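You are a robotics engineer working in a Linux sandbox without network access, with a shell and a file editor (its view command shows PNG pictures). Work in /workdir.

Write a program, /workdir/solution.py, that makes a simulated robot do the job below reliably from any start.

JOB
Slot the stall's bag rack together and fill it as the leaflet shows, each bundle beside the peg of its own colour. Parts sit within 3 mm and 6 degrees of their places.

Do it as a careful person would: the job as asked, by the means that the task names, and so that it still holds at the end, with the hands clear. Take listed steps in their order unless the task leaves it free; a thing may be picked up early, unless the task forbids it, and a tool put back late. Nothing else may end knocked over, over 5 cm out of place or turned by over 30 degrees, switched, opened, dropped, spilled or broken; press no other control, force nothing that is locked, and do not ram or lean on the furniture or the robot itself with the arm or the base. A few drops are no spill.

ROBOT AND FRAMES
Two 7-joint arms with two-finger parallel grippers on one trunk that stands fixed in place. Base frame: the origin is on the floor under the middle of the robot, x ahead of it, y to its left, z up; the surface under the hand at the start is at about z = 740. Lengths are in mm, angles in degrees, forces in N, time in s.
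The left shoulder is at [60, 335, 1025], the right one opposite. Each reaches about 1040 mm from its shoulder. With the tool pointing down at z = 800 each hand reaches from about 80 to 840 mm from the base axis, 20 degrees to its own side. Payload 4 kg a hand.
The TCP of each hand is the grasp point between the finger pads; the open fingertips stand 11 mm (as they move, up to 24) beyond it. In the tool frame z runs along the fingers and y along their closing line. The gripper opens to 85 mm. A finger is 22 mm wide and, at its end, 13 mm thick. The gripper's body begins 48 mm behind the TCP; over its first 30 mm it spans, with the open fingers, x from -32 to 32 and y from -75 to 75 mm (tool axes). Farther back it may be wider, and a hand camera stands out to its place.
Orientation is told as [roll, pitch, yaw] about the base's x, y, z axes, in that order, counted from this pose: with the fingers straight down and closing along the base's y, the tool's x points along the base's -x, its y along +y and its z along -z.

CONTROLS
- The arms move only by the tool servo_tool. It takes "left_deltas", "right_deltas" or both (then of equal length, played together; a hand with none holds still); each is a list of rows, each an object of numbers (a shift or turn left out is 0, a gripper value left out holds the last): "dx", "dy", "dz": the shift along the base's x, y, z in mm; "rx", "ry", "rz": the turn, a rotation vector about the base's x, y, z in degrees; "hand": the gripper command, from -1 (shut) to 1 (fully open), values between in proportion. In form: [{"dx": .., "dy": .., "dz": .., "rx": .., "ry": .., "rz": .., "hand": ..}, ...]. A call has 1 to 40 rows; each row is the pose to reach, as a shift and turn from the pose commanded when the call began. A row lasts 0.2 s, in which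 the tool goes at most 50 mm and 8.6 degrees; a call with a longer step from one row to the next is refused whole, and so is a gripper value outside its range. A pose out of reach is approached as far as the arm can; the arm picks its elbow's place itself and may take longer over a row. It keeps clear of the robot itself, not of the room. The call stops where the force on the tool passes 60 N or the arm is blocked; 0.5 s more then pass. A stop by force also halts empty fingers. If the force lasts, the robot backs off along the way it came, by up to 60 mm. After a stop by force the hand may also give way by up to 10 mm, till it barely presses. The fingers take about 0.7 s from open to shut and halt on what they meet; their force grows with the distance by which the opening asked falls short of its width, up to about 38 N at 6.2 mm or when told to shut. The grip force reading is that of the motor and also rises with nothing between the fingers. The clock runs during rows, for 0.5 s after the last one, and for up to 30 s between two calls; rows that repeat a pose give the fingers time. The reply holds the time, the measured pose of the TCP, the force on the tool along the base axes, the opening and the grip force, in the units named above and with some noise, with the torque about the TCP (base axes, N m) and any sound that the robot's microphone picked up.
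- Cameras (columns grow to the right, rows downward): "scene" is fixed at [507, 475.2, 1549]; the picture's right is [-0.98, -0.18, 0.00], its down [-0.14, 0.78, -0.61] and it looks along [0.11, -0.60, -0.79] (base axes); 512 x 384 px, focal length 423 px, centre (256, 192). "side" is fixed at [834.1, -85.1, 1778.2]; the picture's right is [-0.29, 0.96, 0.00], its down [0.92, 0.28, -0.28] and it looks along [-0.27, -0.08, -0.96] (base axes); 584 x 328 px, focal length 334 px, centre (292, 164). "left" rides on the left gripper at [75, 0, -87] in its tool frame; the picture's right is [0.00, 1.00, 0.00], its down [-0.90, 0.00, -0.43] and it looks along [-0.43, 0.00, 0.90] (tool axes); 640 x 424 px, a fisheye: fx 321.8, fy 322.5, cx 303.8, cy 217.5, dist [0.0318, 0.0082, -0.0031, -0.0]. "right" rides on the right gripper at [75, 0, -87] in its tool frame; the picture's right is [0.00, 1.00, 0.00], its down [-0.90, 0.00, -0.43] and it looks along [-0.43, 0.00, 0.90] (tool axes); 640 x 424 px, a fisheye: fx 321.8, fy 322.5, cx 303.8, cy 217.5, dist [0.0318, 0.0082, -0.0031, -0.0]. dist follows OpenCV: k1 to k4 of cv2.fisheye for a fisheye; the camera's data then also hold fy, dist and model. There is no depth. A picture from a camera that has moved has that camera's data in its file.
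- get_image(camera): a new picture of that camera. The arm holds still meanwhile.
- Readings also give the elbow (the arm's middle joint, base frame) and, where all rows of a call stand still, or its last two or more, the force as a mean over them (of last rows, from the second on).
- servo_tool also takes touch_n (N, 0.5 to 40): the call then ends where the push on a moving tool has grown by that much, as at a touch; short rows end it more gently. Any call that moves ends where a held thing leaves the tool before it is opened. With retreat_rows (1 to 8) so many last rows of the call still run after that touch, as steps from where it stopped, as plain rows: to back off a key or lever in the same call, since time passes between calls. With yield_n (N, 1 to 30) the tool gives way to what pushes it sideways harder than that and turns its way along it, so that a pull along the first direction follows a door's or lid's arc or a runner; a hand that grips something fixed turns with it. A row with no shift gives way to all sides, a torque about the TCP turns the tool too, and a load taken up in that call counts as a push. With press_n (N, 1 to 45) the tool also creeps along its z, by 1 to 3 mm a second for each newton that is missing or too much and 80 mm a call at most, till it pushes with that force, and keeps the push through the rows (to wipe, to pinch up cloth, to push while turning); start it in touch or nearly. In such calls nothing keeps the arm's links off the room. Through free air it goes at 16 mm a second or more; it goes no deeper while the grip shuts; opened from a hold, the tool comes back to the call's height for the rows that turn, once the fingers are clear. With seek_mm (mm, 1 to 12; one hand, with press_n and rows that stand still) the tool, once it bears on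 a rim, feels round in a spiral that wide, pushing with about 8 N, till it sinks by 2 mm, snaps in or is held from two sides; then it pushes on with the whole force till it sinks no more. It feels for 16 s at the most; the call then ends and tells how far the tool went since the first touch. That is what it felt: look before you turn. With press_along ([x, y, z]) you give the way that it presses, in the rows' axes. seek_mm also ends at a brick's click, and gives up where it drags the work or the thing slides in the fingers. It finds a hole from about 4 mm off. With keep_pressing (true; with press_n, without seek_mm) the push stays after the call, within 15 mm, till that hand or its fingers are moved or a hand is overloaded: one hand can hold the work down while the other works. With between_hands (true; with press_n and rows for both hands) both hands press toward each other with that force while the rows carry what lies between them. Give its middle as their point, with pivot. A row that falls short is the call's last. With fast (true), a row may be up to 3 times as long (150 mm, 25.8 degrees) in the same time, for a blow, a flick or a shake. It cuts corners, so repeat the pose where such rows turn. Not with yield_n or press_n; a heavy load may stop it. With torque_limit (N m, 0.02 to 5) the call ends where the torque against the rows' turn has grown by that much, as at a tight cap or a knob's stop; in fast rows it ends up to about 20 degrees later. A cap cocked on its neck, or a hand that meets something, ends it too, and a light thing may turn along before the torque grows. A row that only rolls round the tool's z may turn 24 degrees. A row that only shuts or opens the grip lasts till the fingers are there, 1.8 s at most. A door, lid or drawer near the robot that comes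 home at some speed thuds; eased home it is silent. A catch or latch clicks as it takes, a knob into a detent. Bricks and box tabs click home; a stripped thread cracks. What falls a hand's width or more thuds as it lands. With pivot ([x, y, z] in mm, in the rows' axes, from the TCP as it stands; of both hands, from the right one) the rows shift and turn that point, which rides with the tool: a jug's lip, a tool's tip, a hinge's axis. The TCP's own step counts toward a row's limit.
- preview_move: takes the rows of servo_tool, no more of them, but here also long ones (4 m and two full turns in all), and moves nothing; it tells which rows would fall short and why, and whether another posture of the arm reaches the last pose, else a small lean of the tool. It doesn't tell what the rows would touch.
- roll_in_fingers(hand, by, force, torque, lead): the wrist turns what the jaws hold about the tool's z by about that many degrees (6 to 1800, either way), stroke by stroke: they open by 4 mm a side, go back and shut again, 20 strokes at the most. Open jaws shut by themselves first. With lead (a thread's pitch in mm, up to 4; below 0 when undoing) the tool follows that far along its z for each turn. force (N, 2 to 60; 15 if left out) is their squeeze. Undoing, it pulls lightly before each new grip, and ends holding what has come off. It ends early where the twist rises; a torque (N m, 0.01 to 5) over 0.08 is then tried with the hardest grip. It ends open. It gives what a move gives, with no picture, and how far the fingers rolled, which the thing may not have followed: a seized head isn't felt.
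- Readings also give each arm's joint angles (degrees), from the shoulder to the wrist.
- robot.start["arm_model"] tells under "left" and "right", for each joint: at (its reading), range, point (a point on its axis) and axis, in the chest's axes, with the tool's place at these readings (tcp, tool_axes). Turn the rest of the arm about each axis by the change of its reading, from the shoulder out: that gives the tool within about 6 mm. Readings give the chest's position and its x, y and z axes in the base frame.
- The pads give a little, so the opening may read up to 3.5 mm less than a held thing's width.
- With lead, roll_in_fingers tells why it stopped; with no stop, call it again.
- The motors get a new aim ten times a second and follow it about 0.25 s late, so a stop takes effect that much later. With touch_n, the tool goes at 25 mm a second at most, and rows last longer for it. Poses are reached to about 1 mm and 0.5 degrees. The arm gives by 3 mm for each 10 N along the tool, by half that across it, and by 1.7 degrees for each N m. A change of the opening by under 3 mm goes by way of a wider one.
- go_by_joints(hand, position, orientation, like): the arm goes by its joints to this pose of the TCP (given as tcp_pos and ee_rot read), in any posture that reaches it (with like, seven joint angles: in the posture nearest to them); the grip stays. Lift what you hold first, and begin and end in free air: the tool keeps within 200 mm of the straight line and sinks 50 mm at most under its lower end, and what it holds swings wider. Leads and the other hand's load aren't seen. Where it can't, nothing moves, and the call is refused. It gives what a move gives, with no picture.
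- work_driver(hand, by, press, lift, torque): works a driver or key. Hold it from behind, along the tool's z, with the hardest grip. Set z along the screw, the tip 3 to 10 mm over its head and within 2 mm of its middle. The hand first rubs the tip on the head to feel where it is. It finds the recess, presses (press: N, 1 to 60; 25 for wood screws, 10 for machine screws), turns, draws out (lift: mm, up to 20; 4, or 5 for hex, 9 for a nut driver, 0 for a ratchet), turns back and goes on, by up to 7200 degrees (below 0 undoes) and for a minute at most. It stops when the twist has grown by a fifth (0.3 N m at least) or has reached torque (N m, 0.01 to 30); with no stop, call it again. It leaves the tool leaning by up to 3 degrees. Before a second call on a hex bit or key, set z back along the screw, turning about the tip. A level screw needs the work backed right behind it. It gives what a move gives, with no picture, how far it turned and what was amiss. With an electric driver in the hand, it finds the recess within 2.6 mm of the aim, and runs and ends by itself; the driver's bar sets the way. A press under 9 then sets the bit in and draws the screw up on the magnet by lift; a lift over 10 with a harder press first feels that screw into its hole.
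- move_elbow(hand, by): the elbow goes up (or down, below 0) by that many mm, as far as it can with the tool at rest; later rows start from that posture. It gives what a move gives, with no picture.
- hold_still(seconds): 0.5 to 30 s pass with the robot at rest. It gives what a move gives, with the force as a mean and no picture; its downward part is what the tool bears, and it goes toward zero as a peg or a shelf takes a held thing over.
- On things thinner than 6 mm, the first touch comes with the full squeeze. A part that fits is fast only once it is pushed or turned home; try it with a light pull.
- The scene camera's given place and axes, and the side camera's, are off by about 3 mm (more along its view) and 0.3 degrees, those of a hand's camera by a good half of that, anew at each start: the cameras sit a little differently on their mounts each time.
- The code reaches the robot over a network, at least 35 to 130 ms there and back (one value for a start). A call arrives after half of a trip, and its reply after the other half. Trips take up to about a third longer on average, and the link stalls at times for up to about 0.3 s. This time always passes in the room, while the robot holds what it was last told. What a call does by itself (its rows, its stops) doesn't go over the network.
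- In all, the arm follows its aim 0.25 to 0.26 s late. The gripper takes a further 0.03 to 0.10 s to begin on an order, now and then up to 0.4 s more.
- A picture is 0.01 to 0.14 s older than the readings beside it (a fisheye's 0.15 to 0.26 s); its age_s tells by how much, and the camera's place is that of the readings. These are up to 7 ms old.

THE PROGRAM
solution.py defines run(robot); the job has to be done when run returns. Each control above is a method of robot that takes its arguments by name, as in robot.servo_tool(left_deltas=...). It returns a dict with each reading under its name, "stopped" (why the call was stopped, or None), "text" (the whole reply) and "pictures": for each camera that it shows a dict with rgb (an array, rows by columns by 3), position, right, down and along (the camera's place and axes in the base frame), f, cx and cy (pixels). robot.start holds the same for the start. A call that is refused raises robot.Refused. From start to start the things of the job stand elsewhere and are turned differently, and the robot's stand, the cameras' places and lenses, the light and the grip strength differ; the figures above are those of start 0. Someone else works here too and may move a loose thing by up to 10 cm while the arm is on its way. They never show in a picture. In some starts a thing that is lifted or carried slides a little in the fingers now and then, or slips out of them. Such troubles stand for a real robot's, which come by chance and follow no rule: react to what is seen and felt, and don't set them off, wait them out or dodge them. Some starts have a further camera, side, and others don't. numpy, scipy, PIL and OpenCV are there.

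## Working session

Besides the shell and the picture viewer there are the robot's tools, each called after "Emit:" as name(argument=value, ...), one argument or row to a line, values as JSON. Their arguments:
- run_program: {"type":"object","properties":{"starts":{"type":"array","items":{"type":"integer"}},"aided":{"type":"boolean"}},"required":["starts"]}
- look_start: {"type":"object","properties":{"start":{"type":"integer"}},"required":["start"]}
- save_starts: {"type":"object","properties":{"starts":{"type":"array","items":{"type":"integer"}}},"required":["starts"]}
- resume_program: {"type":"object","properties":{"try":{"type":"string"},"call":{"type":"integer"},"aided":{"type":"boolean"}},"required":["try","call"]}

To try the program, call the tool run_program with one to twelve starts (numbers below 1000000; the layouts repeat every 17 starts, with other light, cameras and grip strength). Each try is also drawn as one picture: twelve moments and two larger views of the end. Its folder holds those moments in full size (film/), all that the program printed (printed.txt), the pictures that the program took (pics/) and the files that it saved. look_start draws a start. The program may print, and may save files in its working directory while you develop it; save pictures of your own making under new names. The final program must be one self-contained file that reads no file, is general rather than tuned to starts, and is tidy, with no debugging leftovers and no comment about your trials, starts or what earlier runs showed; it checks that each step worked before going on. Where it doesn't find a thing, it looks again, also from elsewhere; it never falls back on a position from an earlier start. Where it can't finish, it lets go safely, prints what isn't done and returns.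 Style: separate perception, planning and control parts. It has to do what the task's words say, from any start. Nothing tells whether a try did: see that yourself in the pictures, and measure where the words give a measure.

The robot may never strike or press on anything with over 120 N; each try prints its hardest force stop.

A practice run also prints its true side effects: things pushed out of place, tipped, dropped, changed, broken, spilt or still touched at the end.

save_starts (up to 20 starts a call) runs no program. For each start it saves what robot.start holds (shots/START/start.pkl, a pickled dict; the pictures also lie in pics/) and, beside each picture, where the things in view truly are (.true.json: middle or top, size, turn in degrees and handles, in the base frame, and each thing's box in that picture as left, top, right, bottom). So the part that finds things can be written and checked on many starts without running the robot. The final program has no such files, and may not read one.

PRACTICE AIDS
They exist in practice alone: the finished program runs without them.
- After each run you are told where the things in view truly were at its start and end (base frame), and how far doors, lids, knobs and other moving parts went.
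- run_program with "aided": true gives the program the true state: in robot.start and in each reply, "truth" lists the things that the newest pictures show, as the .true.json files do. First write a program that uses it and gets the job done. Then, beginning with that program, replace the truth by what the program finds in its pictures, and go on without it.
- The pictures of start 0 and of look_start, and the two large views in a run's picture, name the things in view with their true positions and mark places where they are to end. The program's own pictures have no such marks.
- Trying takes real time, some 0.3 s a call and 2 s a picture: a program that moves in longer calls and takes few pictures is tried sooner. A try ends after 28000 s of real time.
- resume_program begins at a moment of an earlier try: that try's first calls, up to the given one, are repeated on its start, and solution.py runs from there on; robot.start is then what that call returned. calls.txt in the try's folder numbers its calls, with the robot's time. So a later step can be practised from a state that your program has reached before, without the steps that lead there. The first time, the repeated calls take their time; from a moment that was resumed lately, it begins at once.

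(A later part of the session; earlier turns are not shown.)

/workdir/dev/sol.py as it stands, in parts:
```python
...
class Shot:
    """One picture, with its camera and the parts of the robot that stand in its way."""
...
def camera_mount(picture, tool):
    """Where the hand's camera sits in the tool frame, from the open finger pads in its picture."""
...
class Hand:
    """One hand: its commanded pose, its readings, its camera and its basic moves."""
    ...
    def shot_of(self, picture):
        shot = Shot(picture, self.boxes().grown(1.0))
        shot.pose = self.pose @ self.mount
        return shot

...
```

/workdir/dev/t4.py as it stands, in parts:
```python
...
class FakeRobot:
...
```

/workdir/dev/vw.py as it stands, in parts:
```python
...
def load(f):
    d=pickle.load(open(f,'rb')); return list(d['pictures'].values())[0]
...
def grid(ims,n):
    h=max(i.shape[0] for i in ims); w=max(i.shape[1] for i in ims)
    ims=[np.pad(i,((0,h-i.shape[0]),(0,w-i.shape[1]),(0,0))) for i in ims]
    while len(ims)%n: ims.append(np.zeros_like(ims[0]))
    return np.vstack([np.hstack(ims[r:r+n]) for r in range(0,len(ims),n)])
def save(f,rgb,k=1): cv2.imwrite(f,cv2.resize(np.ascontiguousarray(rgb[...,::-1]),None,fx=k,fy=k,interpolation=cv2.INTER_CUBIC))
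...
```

```bash
cd /workdir; cat src/30_vision.py src/35_find.py
```

```text
# ======================================================================================================
# Perception: pictures and model fitting
# ======================================================================================================

def sample(image, pixels):
    """Bilinear look-up at any array of (column, row) pairs."""
    flat = pixels.reshape(-1, 2).astype(np.float32)
    padded = np.pad(flat, ((0, -len(flat) % 1024 + 1024), (0, 0))).reshape(-1, 1024, 2)
    values = cv2.remap(image, padded, None, cv2.INTER_LINEAR, borderMode=cv2.BORDER_REPLICATE)
    return values.reshape(-1, *image.shape[2:])[:len(flat)].reshape(pixels.shape[:-1] + image.shape[2:])


class Shot:
    """One picture, with its camera and the parts of the robot that stand in its way."""

    def __init__(self, picture, robot_boxes=None, mount=np.eye(4)):
        self.rgb = np.asarray(picture['rgb'], np.float32)
        self.focal = np.array([picture['f'], picture.get('fy', picture['f'])], float)
        self.centre = np.array([picture['cx'], picture['cy']], float)
        self.fisheye = np.array(picture['dist'], float) if picture.get('model') == 'fisheye' else None
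        self.given_pose = shift(*picture['position'])
        axes = np.stack([picture['right'], picture['down'], picture['along']], 1)
        self.given_pose[:3, :3] = Rotation.from_matrix(axes).as_matrix()
        self.pose = self.given_pose @ mount
        self.robot_boxes = robot_boxes or Boxes()
        tone = cv2.GaussianBlur(np.log(self.rgb + 40), (0, 0), 0.6)
        gx, gy = (cv2.Sobel(tone, cv2.CV_32F, dx, 1 - dx, scale=0.125) for dx in (1, 0))
        self.gradient = np.dstack([gx, gy]).reshape(*tone.shape[:2], 2, 3)
        self.tensor = np.dstack([(gx * gx).sum(2), (gx * gy).sum(2), (gy * gy).sum(2)])

    @property
    def eye(self):
        return place_of(self.pose)

    def project(self, points):
        """Pixels of points in the base frame, and whether they lie within the picture."""
        local = (points - self.eye) @ self.pose[:3, :3]
        across, depth = length(local[..., :2]), local[..., 2]
        if self.fisheye is None:
            scale = 1 / np.maximum(depth, 1e-3)
        else:
            theta = np.arctan2(across, depth)
            k, t = self.fisheye, theta * theta
            scale = theta * (1 + t * (k[0] + t * (k[1] + t * (k[2] + t * k[3])))) / np.maximum(across, 1e-9)
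        pixels = self.centre + self.focal * local[..., :2] * scale[..., None]
        size = np.array(self.rgb.shape[1::-1])
        return pixels, ((pixels > 3) & (pixels < size - 4)).all(-1) & (depth > 0.5 * across)

    def sees(self, points, blockers=Boxes()):
        return self.project(points)[1] & ~(self.robot_boxes + blockers).hide(self.eye, points)

    def edge_normals(self, points, directions):
        pixels, inside = self.project(points)
        along = unit(self.project(points + 0.2 * directions)[0] - pixels)
        return pixels, np.stack([-along[..., 1], along[..., 0]], -1), inside

    def edge_strength(self, pixels, normals):
        """How clearly the picture shows an edge across the normals, from 0 to 1."""
        xx, xy, yy = np.moveaxis(sample(self.tensor, pixels), -1, 0)
        nx, ny = normals[..., 0], normals[..., 1]
        across = np.maximum(xx * nx * nx + 2 * xy * nx * ny + yy * ny * ny, 0)
        clear = np.maximum(np.sqrt(across) - 1.5 * np.sqrt(np.maximum(xx + yy - across, 0)), 0)
        return clear ** 2 / (clear ** 2 + 0.04 ** 2)

    def nearest_edges(self, pixels, normals, reach):
        """Offsets along the normals to the likeliest edges within reach (pixels), and their strengths."""
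        steps = np.arange(-reach - 0.5, reach + 0.6, 0.5)
        spots = pixels[:, None] + steps[:, None] * normals[:, None]
        slope = sum(sample(np.ascontiguousarray(self.gradient[:, :, k]), spots) * normals[:, k, None, None]
                    for k in (0, 1))
        slope = length(slope)
        before, here, after = slope[:, :-2], slope[:, 1:-1], slope[:, 2:]
        strength = self.edge_strength(spots[:, 1:-1], normals[:, None]) * ((here >= before) & (here > after))
        rows = np.arange(len(pixels))
        best = np.argmax(strength * here ** 0.3 * np.exp(-(steps[1:-1] / reach) ** 2), 1)
        a, b, c = before[rows, best], here[rows, best], after[rows, best]
        return steps[1 + best] + 0.25 * (a - c) / np.minimum(a - 2 * b + c, -1e-9), strength[rows, best]


@dataclass
class Match:
    """A fitted pose; support is the share of the edges in sight that the pictures confirm."""
    pose: np.ndarray
    support: float
    count: int

    def holds(self, support=0.45, count=12):
        return self.support >= support and self.count >= count


def edges_in_sight(shape, pose, shot, blockers):
    lines = shape.edges(apply(inv(pose), shot.eye))
    return lines[shot.sees(apply(pose, lines[:, :3]), blockers)]


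def edge_scores(shape, poses, shots, blockers=Boxes(), most=120):
    """Mean edge strength for each of many poses that lie close to the first of them."""
    total, count = np.zeros(len(poses)), np.full(len(poses), 4.0)
    for shot in shots:
        lines = edges_in_sight(shape, poses[0], shot, blockers)
        lines = lines[::len(lines) // most + 1]
        directions = lines[:, 3:] @ poses[:, :3, :3].transpose(0, 2, 1)
        pixels, normals, inside = shot.edge_normals(apply(poses, lines[:, :3]), directions)
        total += (shot.edge_strength(pixels, normals) * inside).sum(1)
        count += inside.sum(1)
    return total / count


def sweep(shape, pose, shots, spans, steps, blockers=Boxes()):
    """The best pose on a grid of shifts and turns (six spans and steps, in the thing's own axes)."""
    axes = [np.arange(-(span // step), span // step + 1) * step for span, step in zip(spans, steps)]
    grid = np.array(sorted(itertools.product(*axes), key=lambda six: sum(map(abs, six))), float)
    moves = np.tile(np.eye(4), (len(grid), 1, 1))
    moves[:, :3, 3], moves[:, :3, :3] = grid[:, :3], Rotation.from_rotvec(grid[:, 3:], degrees=True).as_matrix()
    scores = edge_scores(shape, pose @ moves, shots, blockers)
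    return pose @ moves[np.argmax(scores - 0.02 * length(grid / np.maximum(spans, 1e-9)))]


def fit(shape, pose, shots, slack, blockers=Boxes(), reaches=(4, 3, 2, 1.5), prior=None):
    """Pull a model's edges onto the pictures' edges; slack is how far each of its six freedoms may stray."""
    prior = pose if prior is None else prior
    stiffness = 1 / np.maximum(slack, 1e-4) ** 2
    support, count = 0.0, 0
    for reach in reaches:
        rows, offsets, strengths = [], [], []
        for shot in shots:
            lines = edges_in_sight(shape, pose, shot, blockers)
            if len(lines):
                pixels, normals, _ = shot.edge_normals(apply(pose, lines[:, :3]), lines[:, 3:] @ pose[:3, :3].T)
                nudged = np.array([pose @ twist(six) for six in 0.01 * np.eye(6)])
                rows.append(np.sum((shot.project(apply(nudged, lines[:, :3]))[0] - pixels) * normals, 2).T / 0.01)
                offset, strength = shot.nearest_edges(pixels, normals, reach)
                offsets.append(offset)
                strengths.append(strength)
        if not rows:
            break
        rows, offsets, strengths = np.vstack(rows), np.concatenate(offsets), np.concatenate(strengths)
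        strayed, step = untwist(inv(prior) @ pose), np.zeros(6)
        for _ in range(6):
            weights = strengths / (1 + ((offsets - rows @ step) / (0.4 * reach)) ** 2) ** 2
            step = np.linalg.solve(rows.T @ (rows * weights[:, None]) + np.diag(stiffness),
                                   rows.T @ (weights * offsets) - stiffness * strayed)
        pose = pose @ twist(step)
        count = len(offsets)
        support = float(np.mean((strengths > 0.2) & (abs(offsets - rows @ step) < 1.3)))
    return Match(pose, support, count)


def camera_mount(picture, tool):
    """Where the hand's camera sits in the tool frame, from the open finger pads in its picture."""
    shot = Shot(picture)
    shot.pose = tool @ CAMERA_MOUNT
    pose = sweep(PADS, tool, [shot], (4.5, 4.5, 4.5, 0, 0, 0), (0.5, 0.5, 0.75, 1, 1, 1))
    match = fit(PADS, pose, [shot], np.array([4, 4, 4, 0.4, 0.4, 0.4]), reaches=(3, 2, 1.5), prior=tool)
    return inv(match.pose) @ shot.pose if match.holds(0.4) else None


class Plan:
    """A level grid over part of the table, onto which pictures are projected as if seen from straight above."""

    def __init__(self, x0, x1, y0, y1, cell):
        self.cell, self.origin = cell, np.array([x0, y0])
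        self.xy = np.stack(np.meshgrid(np.arange(x0, x1, cell), np.arange(y0, y1, cell)), -1)

    def points(self, z):
        return np.dstack([self.xy, np.full(self.xy.shape[:2], z)])

    def view(self, shot, z, image=None):
        pixels, inside = shot.project(self.points(z))
        return sample(shot.rgb if image is None else image, pixels), inside

    def peaks(self, scores, count, apart):
        """Indices of the highest local maxima that are at least some mm apart."""
        size = 2 * int(apart / self.cell) + 1
        rows, columns = np.nonzero(scores >= cv2.dilate(scores.astype(np.float32), np.ones((size, size), np.uint8)))
        order = np.argsort(-scores[rows, columns])[:count]
        return list(zip(rows[order], columns[order]))

    def stamp(self, outlines, yaw, radius):
        """A square mask of polygons, turned by yaw about its middle."""
        half = int(radius / self.cell)
        mask = np.zeros((2 * half + 1, 2 * half + 1), np.uint8)
        for outline in outlines:
            corners = (np.asarray(outline) @ turn(Z, yaw)[:2, :2].T / self.cell + half) * 16
            cv2.fillPoly(mask, [np.round(corners).astype(np.int32)], 255, cv2.LINE_AA, 4)
        return mask.astype(np.float32) / max(1.0, float(mask.sum()))


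def quad(x, y, half_x, half_y):
    return [(x - half_x, y - half_y), (x + half_x, y - half_y), (x + half_x, y + half_y), (x - half_x, y + half_y)]


def find_base(shots, table):
    """The rack's frame, from the base's dark grooves and holes."""
    plan, z = Plan(150, 950, -550, 550, 3.0), table + BASE_HEIGHT
    dark, seen = np.zeros(plan.xy.shape[:2], np.float32), 0.5
    for shot in shots:
        colours, inside = plan.view(shot, z)
        red = colours[..., 0]
        around = cv2.morphologyEx(red, cv2.MORPH_CLOSE, np.ones((7, 7), np.uint8))
        dark += np.clip(1 - (red + 10) / (around + 10), 0, 0.4) * inside
        seen = seen + inside
    dark /= seen
    grooves = [[quad(x, 0, 3, 112)] for x in (-GROOVE_X, GROOVE_X)]
    floor = [quad(0, 0, 75, 110)]
    yaws = np.arange(0, 180, 2.0)
    scores = np.array([np.minimum(*(cv2.filter2D(dark, -1, plan.stamp(g, yaw, 150)) for g in grooves))
                       - cv2.filter2D(dark, -1, plan.stamp(floor, yaw, 150)) for yaw in yaws])
    matches = []
    for cell in plan.peaks(scores.max(0), 2, 60):
        for half_turn in (0, 180):
            pose = level(*plan.xy[cell], z, yaws[scores[(..., *cell)].argmax()] + half_turn)
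            pose = sweep(BASE, pose, shots, (4, 10, 0, 0, 0, 2), (2, 2, 1, 1, 1, 1))
            matches.append(fit(BASE, pose, shots, np.array([10, 10, 0.5, 0, 0, 3])))
    best = max(matches, key=lambda match: match.support)
    return best if best.holds(0.4, 60) else None
```

```bash
cd /workdir; cat src/50_reach.py src/60_control.py dev/run_survey.py dev/dbg.py dev/build.py dev/t4.py tt.py
```

```text
# ======================================================================================================
# Planning: reach and paths
# ======================================================================================================

class Arm:
    """What one arm can reach, judged with its elbow up."""

    def __init__(self, side, model, chest):
        joints = np.array(model['point'], float) + chest
        self.side, self.sign = side, 1.0 if side == 'left' else -1.0
        self.shoulder = np.r_[joints[0, :2], joints[1, 2]]
        self.upper, self.fore = length(joints[3] - joints[1]), length(joints[5] - joints[3])
        self.hand = length(np.array(model['tcp']) + chest - joints[5])

    def posture(self, tools):
        """For tool poses: the wrist's place, its bend, and the hand's spin from the middle of its range."""
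        fingers = tools[..., :3, 2]
        wrist = place_of(tools) - self.hand * fingers
        span = np.minimum(length(wrist - self.shoulder), self.upper + self.fore - 1e-3)[..., None]
        out = unit(wrist - self.shoulder)
        up = unit(Z - out * out[..., 2:])
        along = (self.upper ** 2 - self.fore ** 2 + span ** 2) / (2 * span)
        forearm = (span - along) * out - np.sqrt(np.maximum(self.upper ** 2 - along ** 2, 0)) * up
        hinge = -unit(np.cross(forearm, fingers))
        closing = tools[..., :3, 1]
        spin = np.degrees(np.arctan2(np.sum(np.cross(closing, hinge) * fingers, -1), np.sum(closing * hinge, -1)))
        return wrist, angle(forearm, fingers), spin

    def margin(self, tools):
        """How far tool poses lie inside the arm's range, in mm of reach or their like; negative if outside."""
        wrist, bend, spin = self.posture(tools)
        span = length(wrist - self.shoulder)
        return np.min([self.upper + self.fore - 3 - span, span - 270, 3 * (112 - bend), 3 * (bend - 12),
                       2 * (165 - abs(spin)), wrist[..., 0] - 200], 0)

    def yaw_and_lean(self, tool, spin=None):
        """A tool pose as a yaw, counted on through the last joint's range, and a lean from the vertical."""
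        lean = swing(-Z, tool[:3, 2])
        yaw = yaw_of(turn(-lean) @ tool @ DOWN)
        wrist, _, usual = self.posture(tool)
        out = wrist - self.shoulder
        near = 180 + np.degrees(np.arctan2(out[1], out[0])) + (usual if spin is None else spin)
        return near + wrap(yaw - near), lean

    def between(self, start, goal, shares, spin=None):
        """Tool poses on the way from start to goal, turning the way round that the last joint allows."""
        (yaw0, lean0), (yaw1, lean1) = self.yaw_and_lean(start, spin), self.yaw_and_lean(goal)
        if angle(start[:3, 1], goal[:3, 1]) < 12 and spin is None:
            yaw1 = yaw0 + wrap(yaw1 - yaw0)
        shares = np.asarray(shares, float)[:, None]
        turns = (Rotation.from_rotvec(lean0 + shares * (lean1 - lean0), degrees=True)
                 * Rotation.from_rotvec((yaw0 + shares * (yaw1 - yaw0)) * Z, degrees=True))
        poses = np.tile(np.eye(4), (len(shares), 1, 1))
        poses[:, :3, :3] = turns.as_matrix() @ DOWN[:3, :3]
        poses[:, :3, 3] = place_of(start) + shares * (place_of(goal) - place_of(start))
        return poses


def turned_between(poses):
    steps = poses[1:, :3, :3] @ poses[:-1, :3, :3].transpose(0, 2, 1)
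    return np.degrees(Rotation.from_matrix(steps).magnitude())


def resample(poses, mm, degrees):
    """Rows along a finely sampled path, none longer than mm or degrees, eased in and out."""
    effort = np.maximum(length(np.diff(place_of(poses), axis=0)) / mm, turned_between(poses) / degrees)
    effort = np.r_[0, np.cumsum(effort + 1e-9)]
    total = effort[-1]
    if total <= 2.5:
        marks = np.linspace(0, total, int(np.ceil(total)) + 1)[1:]
    else:
        marks = np.r_[np.linspace(0.5, total - 0.5, int(np.ceil(total - 1)) + 1), total]
    rows = []
    for mark in marks:
        i = int(np.clip(np.searchsorted(effort, mark), 1, len(effort) - 1))
        share = (mark - effort[i - 1]) / (effort[i] - effort[i - 1])
        rows.append(poses[i - 1] @ twist(share * untwist(inv(poses[i - 1]) @ poses[i])))
    return np.array(rows)


# ======================================================================================================
# Control
# ======================================================================================================

class Hand:
    """One hand: its commanded pose, its readings, its camera and its basic moves."""

    def __init__(self, robot, side):
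        self.robot, self.side, self.readings = robot, side, robot.start
        self.arm = Arm(side, robot.start['arm_model'][side], np.array(robot.start['chest position']))
        self.aim = self.pose
        self.mount = CAMERA_MOUNT

    def reading(self, name):
        return np.array(self.readings[f'{self.side}_{name}'], float)

    @property
    def pose(self):
        roll, pitch, yaw = self.reading('ee_rot')
        return shift(*self.reading('tcp_pos')) @ turn(Z, yaw) @ turn(Y, pitch) @ turn(X, roll) @ DOWN

    @property
    def width(self):
        return float(self.reading('width'))

    @property
    def spin(self):
        return -self.arm.sign * self.reading('joint angles')[6]

    def boxes(self):
        return gripper_boxes(self.width).at(self.pose)

    def shot_of(self, picture):
        shot = Shot(picture, self.boxes().grown(1.0))
        shot.pose = self.pose @ self.mount
        return shot

    def look(self):
        return self.shot_of(self.robot.get_image(camera=self.side)['pictures'][self.side])

    def servo(self, poses, opening=None, **options):
        """Play poses as the rows of one call; tells whether the hand got to the last of them."""
        rows = []
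        for pose in poses:
            six = np.r_[place_of(pose) - place_of(self.aim), untwist(pose @ inv(self.aim))[3:]]
            rows.append(dict(zip(('dx', 'dy', 'dz', 'rx', 'ry', 'rz'), map(float, six))))
            if opening is not None:
                rows[-1]['hand'] = float(np.clip(opening / 42.5 - 1, -1, 1))
        self.readings = self.robot.servo_tool(**{f'{self.side}_deltas': rows}, **options)
        missed = untwist(inv(poses[-1]) @ self.pose)
        arrived = (not self.readings['stopped'] and 'press_n' not in options
                   and length(missed[:3]) < 5 and length(missed[3:]) < 2)
        self.aim = poses[-1] if arrived else self.pose
        return arrived

    def follow(self, path, mm=42.0, degrees=7.5, opening=None, **options):
        """Follow a finely sampled path from the commanded pose."""
        rows = resample(np.concatenate([self.aim[None], path]), mm, degrees)
        turned = np.cumsum(turned_between(np.concatenate([self.aim[None], rows])))
        calls = int(max(np.ceil(len(rows) / 38), np.ceil(turned[-1] / 140), 1))
        return all(self.servo([*part, part[-1]], opening, **options) for part in np.array_split(rows, calls))

    def go(self, goal, **options):
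        return self.follow(self.arm.between(self.aim, goal, np.linspace(0, 1, 31)[1:], self.spin), **options)

    def grip(self, opening):
        self.servo([self.aim] * 2, opening)


import pickle
def run(robot):
    hands={s:Hand(robot,s) for s in('left','right')}
    P=robot.start['pictures']
    for s,h in hands.items():
        m=camera_mount(P[s],h.pose); print(s,None if m is None else untwist(inv(CAMERA_MOUNT)@m)); h.mount=m
    log=[('start',robot.start)]
    shots=[hands[s].shot_of(P[s]) for s in hands]+[Shot(P[c]) for c in P if c not in hands]
    m=find_base(shots,740); print(m.support,untwist(m.pose))
    bx,by,_=apply(m.pose,[15,13,0])
    L,R=hands['left'],hands['right']
    def snap(h,x,y,z,yaw,pitch=0):
        T=level(x,y,z,yaw)@turn(Y,pitch)@DOWN
        while h.arm.margin(T)<10 and T[0,3]>400: T=shift(-10)@T
        ok=h.go(T); r=robot.get_image(camera=h.side); log.append((h.side,h.readings,r))
        print(ok,place_of(T),yaw,h.spin,h.arm.posture(T)[1:],h.reading('joint angles'))
    snap(L,bx-80,by+280,960,90)
    snap(L,bx+100,by+280,960,90)
    snap(L,bx+60,by+230,940,180)
    snap(L,bx,by+280,960,270)
    snap(R,bx,by-60,940,90)
    snap(R,bx-130,by-280,970,90)
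    snap(R,bx,by-280,970,90)
    snap(R,bx+130,by-280,970,90)
    snap(R,bx+100,by-280,970,180)
    snap(R,bx+100,by-280,970,270)
    snap(R,bx-80,by-280,970,270)
    pickle.dump(log,open('survey.pkl','wb'))
import sys; sys.path.insert(0,'/workdir/dev')
from sol import *
import sol, pickle, json, glob, time
from vw import grid, save, load
np.set_printoptions(precision=2,suppress=True,linewidth=200)
def draw(shot,items,k=2,blockers=Boxes(),crop=None,gamma=1):
    im=cv2.resize((255*(shot.rgb/255)**gamma).astype(np.uint8),None,fx=k,fy=k,interpolation=cv2.INTER_CUBIC)
    for it in items:
        shape,pose=it[:2]; col=it[2] if len(it)>2 else (0,255,255)
        l=edges_in_sight(shape,pose,shot,blockers)
        if not len(l): continue
        p,n,_=shot.edge_normals(apply(pose,l[:,:3]),l[:,3:]@pose[:3,:3].T)
        for a,b in zip((p+.5)*k-.5,n):
            t=np.array([b[1],-b[0]])*1.5
            cv2.line(im,tuple(((a-t)*16).astype(int)),tuple(((a+t)*16).astype(int)),col,1,cv2.LINE_AA,4)
    if crop: im=im[int(crop[2]*k):int(crop[3]*k),int(crop[0]*k):int(crop[1]*k)]
    return im
def start(s): return pickle.load(open(f'/workdir/shots/{s}/start.pkl','rb'))
def truth(s):
    T={}
    for f in sorted(glob.glob(f'/workdir/shots/{s}/pics/*.true.json')):
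        for t in json.load(open(f))['things']: T[(t['name'],tuple(t['centre']))]=t
    return list(T.values())
import glob,sys
src=''.join(open(f).read() for f in sorted(glob.glob('/workdir/src/*.py')))
extra=''.join(open(f).read() for f in sys.argv[1:])
open('/workdir/solution.py','w').write(src.rstrip('\n')+'\n'+extra)
open('/workdir/dev/sol.py','w').write(src)
from dbg import *
class FakeRobot:
    def __init__(s,d): s.start=dict(d); s.start.setdefault('arm_model',eval(open('/workdir/dev/arm_model0.txt').read()))
if __name__=='__main__':
  for i in range(17):
    d=start(i); r=FakeRobot(d); hands={s:Hand(r,s) for s in('left','right')}; P=d['pictures']
    for s,h in hands.items(): h.mount=camera_mount(P[s],h.pose)
    shots=[hands[s].shot_of(P[s]) for s in hands]+[Shot(P[c]) for c in P if c not in hands]
    t=time.time(); m=find_base(shots,740); t=time.time()-t
    b=[t for t in truth(i) if t['name']=='rack base'][0]
    print(i,round(t,1),round(m.support,2),apply(m.pose,[15.25,13,-11])-b['centre'],round(wrap(yaw_of(m.pose)-b['yaw']),1),d['chest position'],[(round(float(h.spin)),round(float(h.arm.posture(h.pose)[2]))) for h in hands.values()])
import json,glob,sys,pickle
def truth(s):
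    T={}
    for f in sorted(glob.glob(f'shots/{s}/pics/*.true.json')):
        for t in json.load(open(f))['things']:
            T[(t['name'],tuple(t['centre']))]=t
    return list(T.values())
if __name__=='__main__':
  for s in sys.argv[1:]:
    d=pickle.load(open(f'shots/{s}/start.pkl','rb'))
    print('---',s,d['left_tcp_pos'],d['left_ee_rot'],d['right_tcp_pos'],d['right_ee_rot'],list(d['pictures']))
    for t in sorted(truth(s),key=lambda t:t['name']):
        print('  ',t['name'],t['centre'],t['size'],t['yaw'],t['tilt'],{k:v for k,v in t.items() if k not in('name','centre','size','yaw','tilt','box','foot_top_z')})
```

View /workdir/start0/pics/000_scene.png

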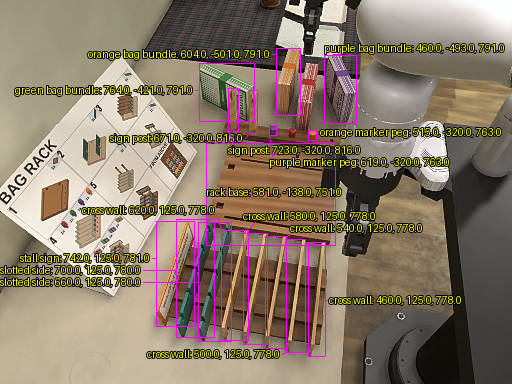

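```bash
cd /workdir; python3 dev/build.py dev/run_survey.py; python3 tt.py 0 1 | cut -c1-200; cat dev/vw.py
```

```text
--- 0 [439.9, 133.1, 1060.2] [0.1, 0.0, 0.0] [549.3, -405.1, 993.5] [-0.1, 0.1, 0.0] ['scene', 'right', 'left', 'side']
   cross wall [460.0, 125.0, 778.0] [208.0, 6.0, 64.0] -90.0 0 {}
   cross wall [500.0, 125.0, 778.0] [208.0, 6.0, 64.0] -90.0 0 {}
   cross wall [540.0, 125.0, 778.0] [208.0, 6.0, 64.0] -90.0 0 {}
   cross wall [580.0, 125.0, 778.0] [208.0, 6.0, 64.0] -90.0 0 {}
   cross wall [620.0, 125.0, 778.0] [208.0, 6.0, 64.0] -90.0 0 {}
   green bag bundle [764.0, -421.0, 791.0] [163.0, 34.0, 103.0] -26.0 0 {}
   orange bag bundle [604.0, -501.0, 791.0] [163.0, 34.0, 103.0] -93.0 0 {}
   orange marker peg [515.0, -320.0, 763.0] [19.0, 19.0, 34.0] -90.0 0 {}
   purple bag bundle [460.0, -493.0, 791.0] [163.0, 34.0, 103.0] -70.0 0 {}
   purple marker peg [619.0, -320.0, 763.0] [19.0, 19.0, 34.0] -90.0 0 {}
   rack base [581.0, -138.0, 751.0] [246.0, 278.0, 22.0] -90.0 0 {}
   sign post [671.0, -320.0, 816.0] [16.0, 16.0, 140.0] -90.0 0 {}
   sign post [723.0, -320.0, 816.0] [16.0, 16.0, 140.0] -90.0 0 {}
   slotted side [660.0, 125.0, 780.0] [228.0, 6.0, 68.0] -90.0 0 {}
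   slotted side [700.0, 125.0, 780.0] [228.0, 6.0, 68.0] -90.0 0 {}
   stall sign [742.0, 125.0, 781.0] [200.0, 4.0, 70.0] -90.0 3 {}
--- 1 [458.1, 293.2, 1057.1] [0.0, -0.2, 0.0] [510.8, -181.1, 998.9] [0.0, 0.0, 0.1] ['scene', 'right', 'left', 'side']
   cross wall [460.0, 325.0, 778.0] [208.0, 6.0, 64.0] -90.0 0 {}
   cross wall [500.0, 325.0, 778.0] [208.0, 6.0, 64.0] -90.0 0 {}
   cross wall [540.0, 325.0, 778.0] [208.0, 6.0, 64.0] -90.0 0 {}
   cross wall [580.0, 325.0, 778.0] [208.0, 6.0, 64.0] -90.0 0 {}
   cross wall [620.0, 314.0, 778.0] [208.0, 6.0, 64.0] -90.0 0 {}
   green bag bundle [806.0, -259.0, 791.0] [163.0, 34.0, 103.0] -133.0 0 {}
   orange bag bundle [629.0, -330.0, 791.0] [163.0, 34.0, 103.0] -96.0 0 {}
   orange marker peg [500.0, -161.0, 749.0] [19.0, 19.0, 34.0] -144.0 90 {}
   purple bag bundle [473.0, -255.0, 791.0] [163.0, 34.0, 103.0] -90.0 0 {}
   purple marker peg [641.0, -196.0, 757.0] [19.0, 19.0, 34.0] 123.0 0 {}
   rack base [610.0, 58.0, 751.0] [246.0, 278.0, 22.0] -90.0 0 {}
   sign post [671.0, -120.0, 816.0] [16.0, 16.0, 140.0] -90.0 0 {}
   sign post [723.0, -120.0, 816.0] [16.0, 16.0, 140.0] -90.0 0 {}
   slotted side [660.0, 325.0, 780.0] [228.0, 6.0, 68.0] -90.0 0 {}
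   slotted side [700.0, 325.0, 780.0] [228.0, 6.0, 68.0] -90.0 0 {}
   stall sign [742.0, 325.0, 781.0] [200.0, 4.0, 70.0] -90.0 3 {}
import numpy as np, cv2, pickle, sys
def load(f):
    d=pickle.load(open(f,'rb')); return list(d['pictures'].values())[0]
def proj(c,P):
    P=np.asarray(P,float)-c['position']; x=P@c['right']; y=P@c['down']; z=P@c['along']
    if c.get('model')=='fisheye':
        r=np.hypot(x,y); th=np.arctan2(r,z); k=c['dist']; t2=th*th
        td=th*(1+t2*(k[0]+t2*(k[1]+t2*(k[2]+t2*k[3])))); s=td/np.maximum(r,1e-9)
        return np.stack([c['cx']+c['f']*x*s,c['cy']+c['fy']*y*s],-1)
    return np.stack([c['cx']+c['f']*x/z,c['cy']+c['f']*y/z],-1)
def grid(ims,n):
    h=max(i.shape[0] for i in ims); w=max(i.shape[1] for i in ims)
    ims=[np.pad(i,((0,h-i.shape[0]),(0,w-i.shape[1]),(0,0))) for i in ims]
    while len(ims)%n: ims.append(np.zeros_like(ims[0]))
    return np.vstack([np.hstack(ims[r:r+n]) for r in range(0,len(ims),n)])
def save(f,rgb,k=1): cv2.imwrite(f,cv2.resize(np.ascontiguousarray(rgb[...,::-1]),None,fx=k,fy=k,interpolation=cv2.INTER_CUBIC))
def rect(c,O,U,V,ur,vr,s,gridmm=0,lab=20):
    u=np.arange(ur[0],ur[1],1/s); v=np.arange(vr[0],vr[1],1/s)
    P=np.asarray(O,float)+u[None,:,None]*np.asarray(U,float)+v[:,None,None]*np.asarray(V,float)
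    q=proj(c,P).astype(np.float32)
    im=cv2.remap(c['rgb'],q[...,0],q[...,1],cv2.INTER_CUBIC)
    if gridmm:
        ov=im.copy()
        for a in range(int(np.ceil(ur[0]/gridmm)*gridmm),int(ur[1]),gridmm):
            x=int(round((a-ur[0])*s)); cv2.line(ov,(x,0),(x,im.shape[0]),(0,200,255),1)
        for a in range(int(np.ceil(vr[0]/gridmm)*gridmm),int(vr[1]),gridmm):
            y=int(round((a-vr[0])*s)); cv2.line(ov,(0,y),(im.shape[1],y),(0,200,255),1)
        im=cv2.addWeighted(im,.7,ov,.3,0)
        for a in range(int(np.ceil(ur[0]/lab)*lab),int(ur[1]),lab):
            cv2.putText(im,str(a),(int((a-ur[0])*s)-8,10),0,.35,(255,0,0),1)
        for a in range(int(np.ceil(vr[0]/lab)*lab),int(vr[1]),lab):
            cv2.putText(im,str(a),(0,int((a-vr[0])*s)+3),0,.35,(255,0,0),1)
    return im
```

Emit:
run_program(
  starts=[1,2],
  aided=true,
)

```text
start 1: the program ran to its end; ended at 45 s after 23 calls; force stops 0; side effects: none; picture: runs/005_start1/film.png
truly, at the start (base frame, mm): rack base middle [610.0, 58.0, 751.0], turned -90.0 degrees; cross wall middle [460.0, 325.0, 778.0], turned -90.0 degrees; cross wall middle [500.0, 325.0, 778.0], turned -90.0 degrees; cross wall middle [540.0, 325.0, 778.0], turned -90.0 degrees; cross wall middle [580.0, 325.0, 778.0], turned -90.0 degrees; cross wall middle [620.0, 314.0, 778.0], turned -90.0 degrees; slotted side middle [660.0, 325.0, 780.0], turned -90.0 degrees; slotted side middle [700.0, 325.0, 780.0], turned -90.0 degrees; stall sign middle [742.0, 325.0, 781.0], turned -90.0 degrees; sign post middle [671.0, -120.0, 816.0], turned -90.0 degrees; sign post middle [723.0, -120.0, 816.0], turned -90.0 degrees; orange bag bundle middle [629.0, -330.0, 791.0], turned -96.0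 degrees; orange marker peg middle [500.0, -161.0, 749.0], turned -144.0 degrees; purple bag bundle middle [473.0, -255.0, 791.0], turned -90.0 degrees; purple marker peg middle [641.0, -196.0, 757.0], turned 123.0 degrees; green bag bundle middle [806.0, -259.0, 791.0], turned -133.0 degrees
truly, at the end (base frame, mm): rack base middle [610.0, 58.0, 751.0], turned -90.0 degrees; cross wall middle [460.0, 325.0, 778.0], turned -90.0 degrees; cross wall middle [500.0, 325.0, 778.0], turned -90.0 degrees; cross wall middle [540.0, 325.0, 778.0], turned -90.0 degrees; cross wall middle [580.0, 325.0, 778.0], turned -90.0 degrees; cross wall middle [620.0, 314.0, 778.0], turned -90.0 degrees; slotted side middle [660.0, 325.0, 780.0], turned -90.0 degrees; slotted side middle [700.0, 325.0, 780.0], turned -90.0 degrees; stall sign middle [742.0, 325.0, 781.0], turned -90.0 degrees; sign post middle [671.0, -120.0, 816.0], turned -90.0 degrees; sign post middle [723.0, -120.0, 816.0], turned -90.0 degrees; orange bag bundle middle [629.0, -330.0, 791.0], turned -96.0 degrees; orange marker peg middle [500.0, -161.0, 749.0], turned -144.0 degrees; purple bag bundle middle [473.0, -255.0, 791.0], turned -90.0 degrees; purple marker peg middle [641.0, -196.0, 757.0], turned 123.0 degrees; green bag bundle middle [806.0, -259.0, 791.0], turned -133.0 degrees
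left [ 0.63523973 -1.19152187  1.35282725 -0.03773022  0.1022545  -0.02348507]
right [-0.22556013 -0.19731774  1.67897156  0.07448855  0.04314571  0.00970629]
0.8272311212814645 [ 5.94862663e+02  7.36078592e+01  7.62038936e+02  1.65137957e-07
  1.37392647e-07 -9.03198034e+01]
True [527.77873629 338.5355321  960.        ] 90 -72.7 (np.float64(64.92299925120051), np.float64(-91.06984544759979)) [-26.2  31.6 -39.9  88.1  21.1  68.2  72.7]
True [707.77873629 338.5355321  960.        ] 90 -80.4 (np.float64(88.01199913666144), np.float64(-90.7726076151483)) [-10.2  55.7 -33.1  38.6  26.7  90.6  80.4]
True [667.77873629 288.5355321  940.        ] 180 11.2 (np.float64(77.62555532956415), np.float64(3.884073179250692)) [ -3.3  47.2 -17.1  55.9  12.6  78.3 -11.2]
True [607.77873629 338.5355321  960.        ] 270 87.5 (np.float64(72.52938271446924), np.float64(89.08637070774999)) [  0.5  36.1   3.   71.4  -1.9  72.5 -87.5]
True [607.77873629  -1.4644679  940.        ] 90 -114.0 (np.float64(82.81416173668126), np.float64(-120.96900840103451)) [  37.1   51.5   18.1   46.3  -14.2   83.8 -114. ]
True [ 477.77873629 -221.4644679   970.        ] 90 -96.2 (np.float64(64.00910514369367), np.float64(-104.588739007934)) [ 29.4  21.6  20.9  95.4  -8.5  64.5 -96.2]
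True [ 607.77873629 -221.4644679   970.        ] 90 -92.1 (np.float64(75.33608457143528), np.float64(-101.22741675546102)) [ 21.5  37.9  20.3  67.9 -12.8  76.4 -92.1]
True [ 717.77873629 -221.4644679   970.        ] 90 -94.4 (np.float64(94.97833715616487), np.float64(-99.38651656000215)) [ 13.3  57.8  19.3  27.4 -16.5  96.2 -94.4]
True [ 707.77873629 -221.4644679   970.        ] 180 -7.7 (np.float64(92.06367959221704), np.float64(-9.528782172154209)) [10.8 54.9  6.2 32.6 -5.2 92.8 -7.7]
True [ 707.77873629 -221.4644679   970.        ] 270 78.3 (np.float64(92.06367959221704), np.float64(80.47121782784579)) [ 7.3 55.6 -8.  31.9  6.6 93.  78.3]
True [ 527.77873629 -221.4644679   970.        ] 270 72.2 (np.float64(67.57322939494249), np.float64(76.91394271328916)) [  5.7  27.6 -11.1  85.3   5.5  67.6  72.2]

start 2: the program ran to its end; ended at 41 s after 22 calls; force stops 0; side effects: none; picture: runs/005_start2/film.png
truly, at the start (base frame, mm): rack base middle [477.0, -128.0, 751.0], turned -90.0 degrees; cross wall middle [360.0, 125.0, 778.0], turned -90.0 degrees; cross wall middle [400.0, 125.0, 778.0], turned -90.0 degrees; cross wall middle [440.0, 125.0, 778.0], turned -90.0 degrees; cross wall middle [480.0, 125.0, 778.0], turned -90.0 degrees; cross wall middle [520.0, 125.0, 778.0], turned -90.0 degrees; slotted side middle [560.0, 125.0, 780.0], turned -90.0 degrees; slotted side middle [600.0, 125.0, 780.0], turned -90.0 degrees; stall sign middle [642.0, 125.0, 781.0], turned -90.0 degrees; sign post middle [571.0, -320.0, 816.0], turned -90.0 degrees; sign post middle [623.0, -320.0, 816.0], turned -90.0 degrees; orange bag bundle middle [550.0, -462.0, 791.0], turned -90.0 degrees; orange marker peg middle [443.0, -427.0, 757.0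], turned -77.0 degrees; purple bag bundle middle [377.0, -504.0, 791.0], turned 86.0 degrees; purple marker peg middle [519.0, -320.0, 763.0], turned -90.0 degrees; green bag bundle middle [665.0, -452.0, 791.0], turned 126.0 degrees
truly, at the end (base frame, mm): rack base middle [477.0, -128.0, 751.0], turned -90.0 degrees; cross wall middle [360.0, 125.0, 778.0], turned -90.0 degrees; cross wall middle [400.0, 125.0, 778.0], turned -90.0 degrees; cross wall middle [440.0, 125.0, 778.0], turned -90.0 degrees; cross wall middle [480.0, 125.0, 778.0], turned -90.0 degrees; cross wall middle [520.0, 125.0, 778.0], turned -90.0 degrees; slotted side middle [560.0, 125.0, 780.0], turned -90.0 degrees; slotted side middle [600.0, 125.0, 780.0], turned -90.0 degrees; stall sign middle [642.0, 125.0, 781.0], turned -90.0 degrees; sign post middle [571.0, -320.0, 816.0], turned -90.0 degrees; sign post middle [623.0, -320.0, 816.0], turned -90.0 degrees; orange bag bundle middle [550.0, -462.0, 791.0], turned -90.0 degrees; orange marker peg middle [443.0, -427.0, 757.0], turned -77.0 degrees; purple bag bundle middle [377.0, -504.0, 791.0], turned 86.0 degrees; purple marker peg middle [519.0, -320.0, 763.0], turned -90.0 degrees; green bag bundle middle [665.0, -452.0, 791.0], turned 126.0 degrees
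left [ 2.16883247  0.67234547 -1.1499195   0.08587937  0.1546708   0.06976182]
right [-0.620282    0.03823727  0.80023817  0.03425361 -0.02088673 -0.01408895]
0.8610206297502715 [ 4.62928383e+02 -1.15540070e+02  7.62106680e+02 -1.36446990e-08
 -5.19323260e-08 -8.97200263e+01]
True [396.00152443 149.52363296 960.        ] 90 -57.7 (np.float64(59.11894577339548), np.float64(-61.70451403039164)) [ 18.   16.1 -12.8 105.2   4.3  59.2  57.7]
True [576.00152443 149.52363296 960.        ] 90 -65.8 (np.float64(72.19288713212067), np.float64(-70.68563005242774)) [ 13.7  36.9 -10.2  71.    6.5  72.9  65.8]
True [536.00152443  99.52363296 940.        ] 180 20.0 (np.float64(67.17769067393671), np.float64(25.874616260480742)) [ 32.5  34.6  11.9  78.8  -7.4  67.4 -20. ]
True [476.00152443 149.52363296 960.        ] 270 97.7 (np.float64(63.60518614869163), np.float64(113.49776552216281)) [ 47.7  26.2  36.   93.8 -16.8  65.2 -97.7]
True [ 476.00152443 -190.47636704  940.        ] 90 -89.0 (np.float64(59.141073218837455), np.float64(-108.51219173529464)) [ 46.6  27.3  41.1  98.1 -19.9  62.3 -89. ]
True [ 346.00152443 -410.47636704  970.        ] 90 -68.1 (np.float64(58.240976439366335), np.float64(-74.21806394048419)) [ 31.5   4.3  51.1 119.   -4.   58.5 -68.1]
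True [ 476.00152443 -410.47636704  970.        ] 90 -58.6 (np.float64(63.24551620244336), np.float64(-79.00627551515686)) [ 23.4  24.6  49.   98.1 -20.   66.7 -58.6]
True [ 606.00152443 -410.47636704  970.        ] 90 -62.0 (np.float64(74.33452850407751), np.float64(-81.58156913538764)) [ 13.7  40.7  43.7  70.2 -27.3  79.4 -62. ]
True [ 576.00152443 -410.47636704  970.        ] 180 19.3 (np.float64(71.15051787347988), np.float64(8.900434105749413)) [  4.2  32.9  22.6  77.3 -12.8  72.1  19.3]
True [ 576.00152443 -410.47636704  970.        ] 270 99.6 (np.float64(71.15051787347988), np.float64(98.9004341057494)) [-8.1 32.3  1.3 76.4 -0.7 71.3 99.6]
True [ 396.00152443 -410.47636704  970.        ] 270 103.7 (np.float64(59.44043656951216), np.float64(103.52541472913221)) [-1.300e+01  1.020e+01  5.000e-01  1.102e+02 -1.000e-01  5.950e+01
  1.037e+02]
```

```bash
cd /workdir; ls runs/005_start1 runs/005_start1/pics | head -60; cat > dev/sv.py <<'E'
from dbg import *
from t4 import FakeRobot
def survey(s):
    f=sorted(glob.glob(f'/workdir/runs/*_start{s}/survey.pkl'))[-1]
    log=pickle.load(open(f,'rb')); d=log[0][1]
    r=FakeRobot(d); hands={k:Hand(r,k) for k in('left','right')}; P=d['pictures']
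    for k,h in hands.items(): h.mount=camera_mount(P[k],h.pose)
    first=[hands[k].shot_of(P[k]) for k in hands]; fixed=[Shot(P[c]) for c in P if c not in hands]
    shots=[]
    for k,rd,rep in log[1:]:
        hands[k].readings=rd; shots.append(hands[k].shot_of(rep['pictures'][k]))
    return first,fixed,shots,log
if __name__=='__main__':
    first,fixed,shots,log=survey(int(sys.argv[1]))
    save('/workdir/v/a.png',grid([s.rgb.astype(np.uint8) for s in shots+fixed[:1]],3))
    print(log[1][2].keys()); print(log[1][2].get('truth')[:2])
E
cd dev; python3 sv.py 1
```

```text
runs/005_start1:
calls.txt
film
film.png
pics
printed.txt
solution.py
survey.pkl

runs/005_start1/pics:
000_left.json
000_left.png
000_right.json
000_right.png
000_scene.json
000_scene.png
000_side.json
000_side.png
003_left.json
003_left.png
005_left.json
005_left.png
008_left.json
008_left.png
010_left.json
010_left.png
014_right.json
014_right.png
017_right.json
017_right.png
019_right.json
019_right.png
021_right.json
021_right.png
024_right.json
024_right.png
026_right.json
026_right.png
029_right.json
029_right.png
dict_keys(['stopped', 'text', 'taken', 'truth', 'pictures'])
[{'name': 'rack base', 'centre': [610.0, 58.0, 751.0], 'size': [246.0, 278.0, 22.0], 'yaw': -90.0, 'tilt': 0, 'foot_top_z': [740.0, 762.0]}, {'name': 'cross wall', 'centre': [460.0, 325.0, 778.0], 'size': [208.0, 6.0, 64.0], 'yaw': -90.0, 'tilt': 0, 'foot_top_z': [746.0, 810.0]}]
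```

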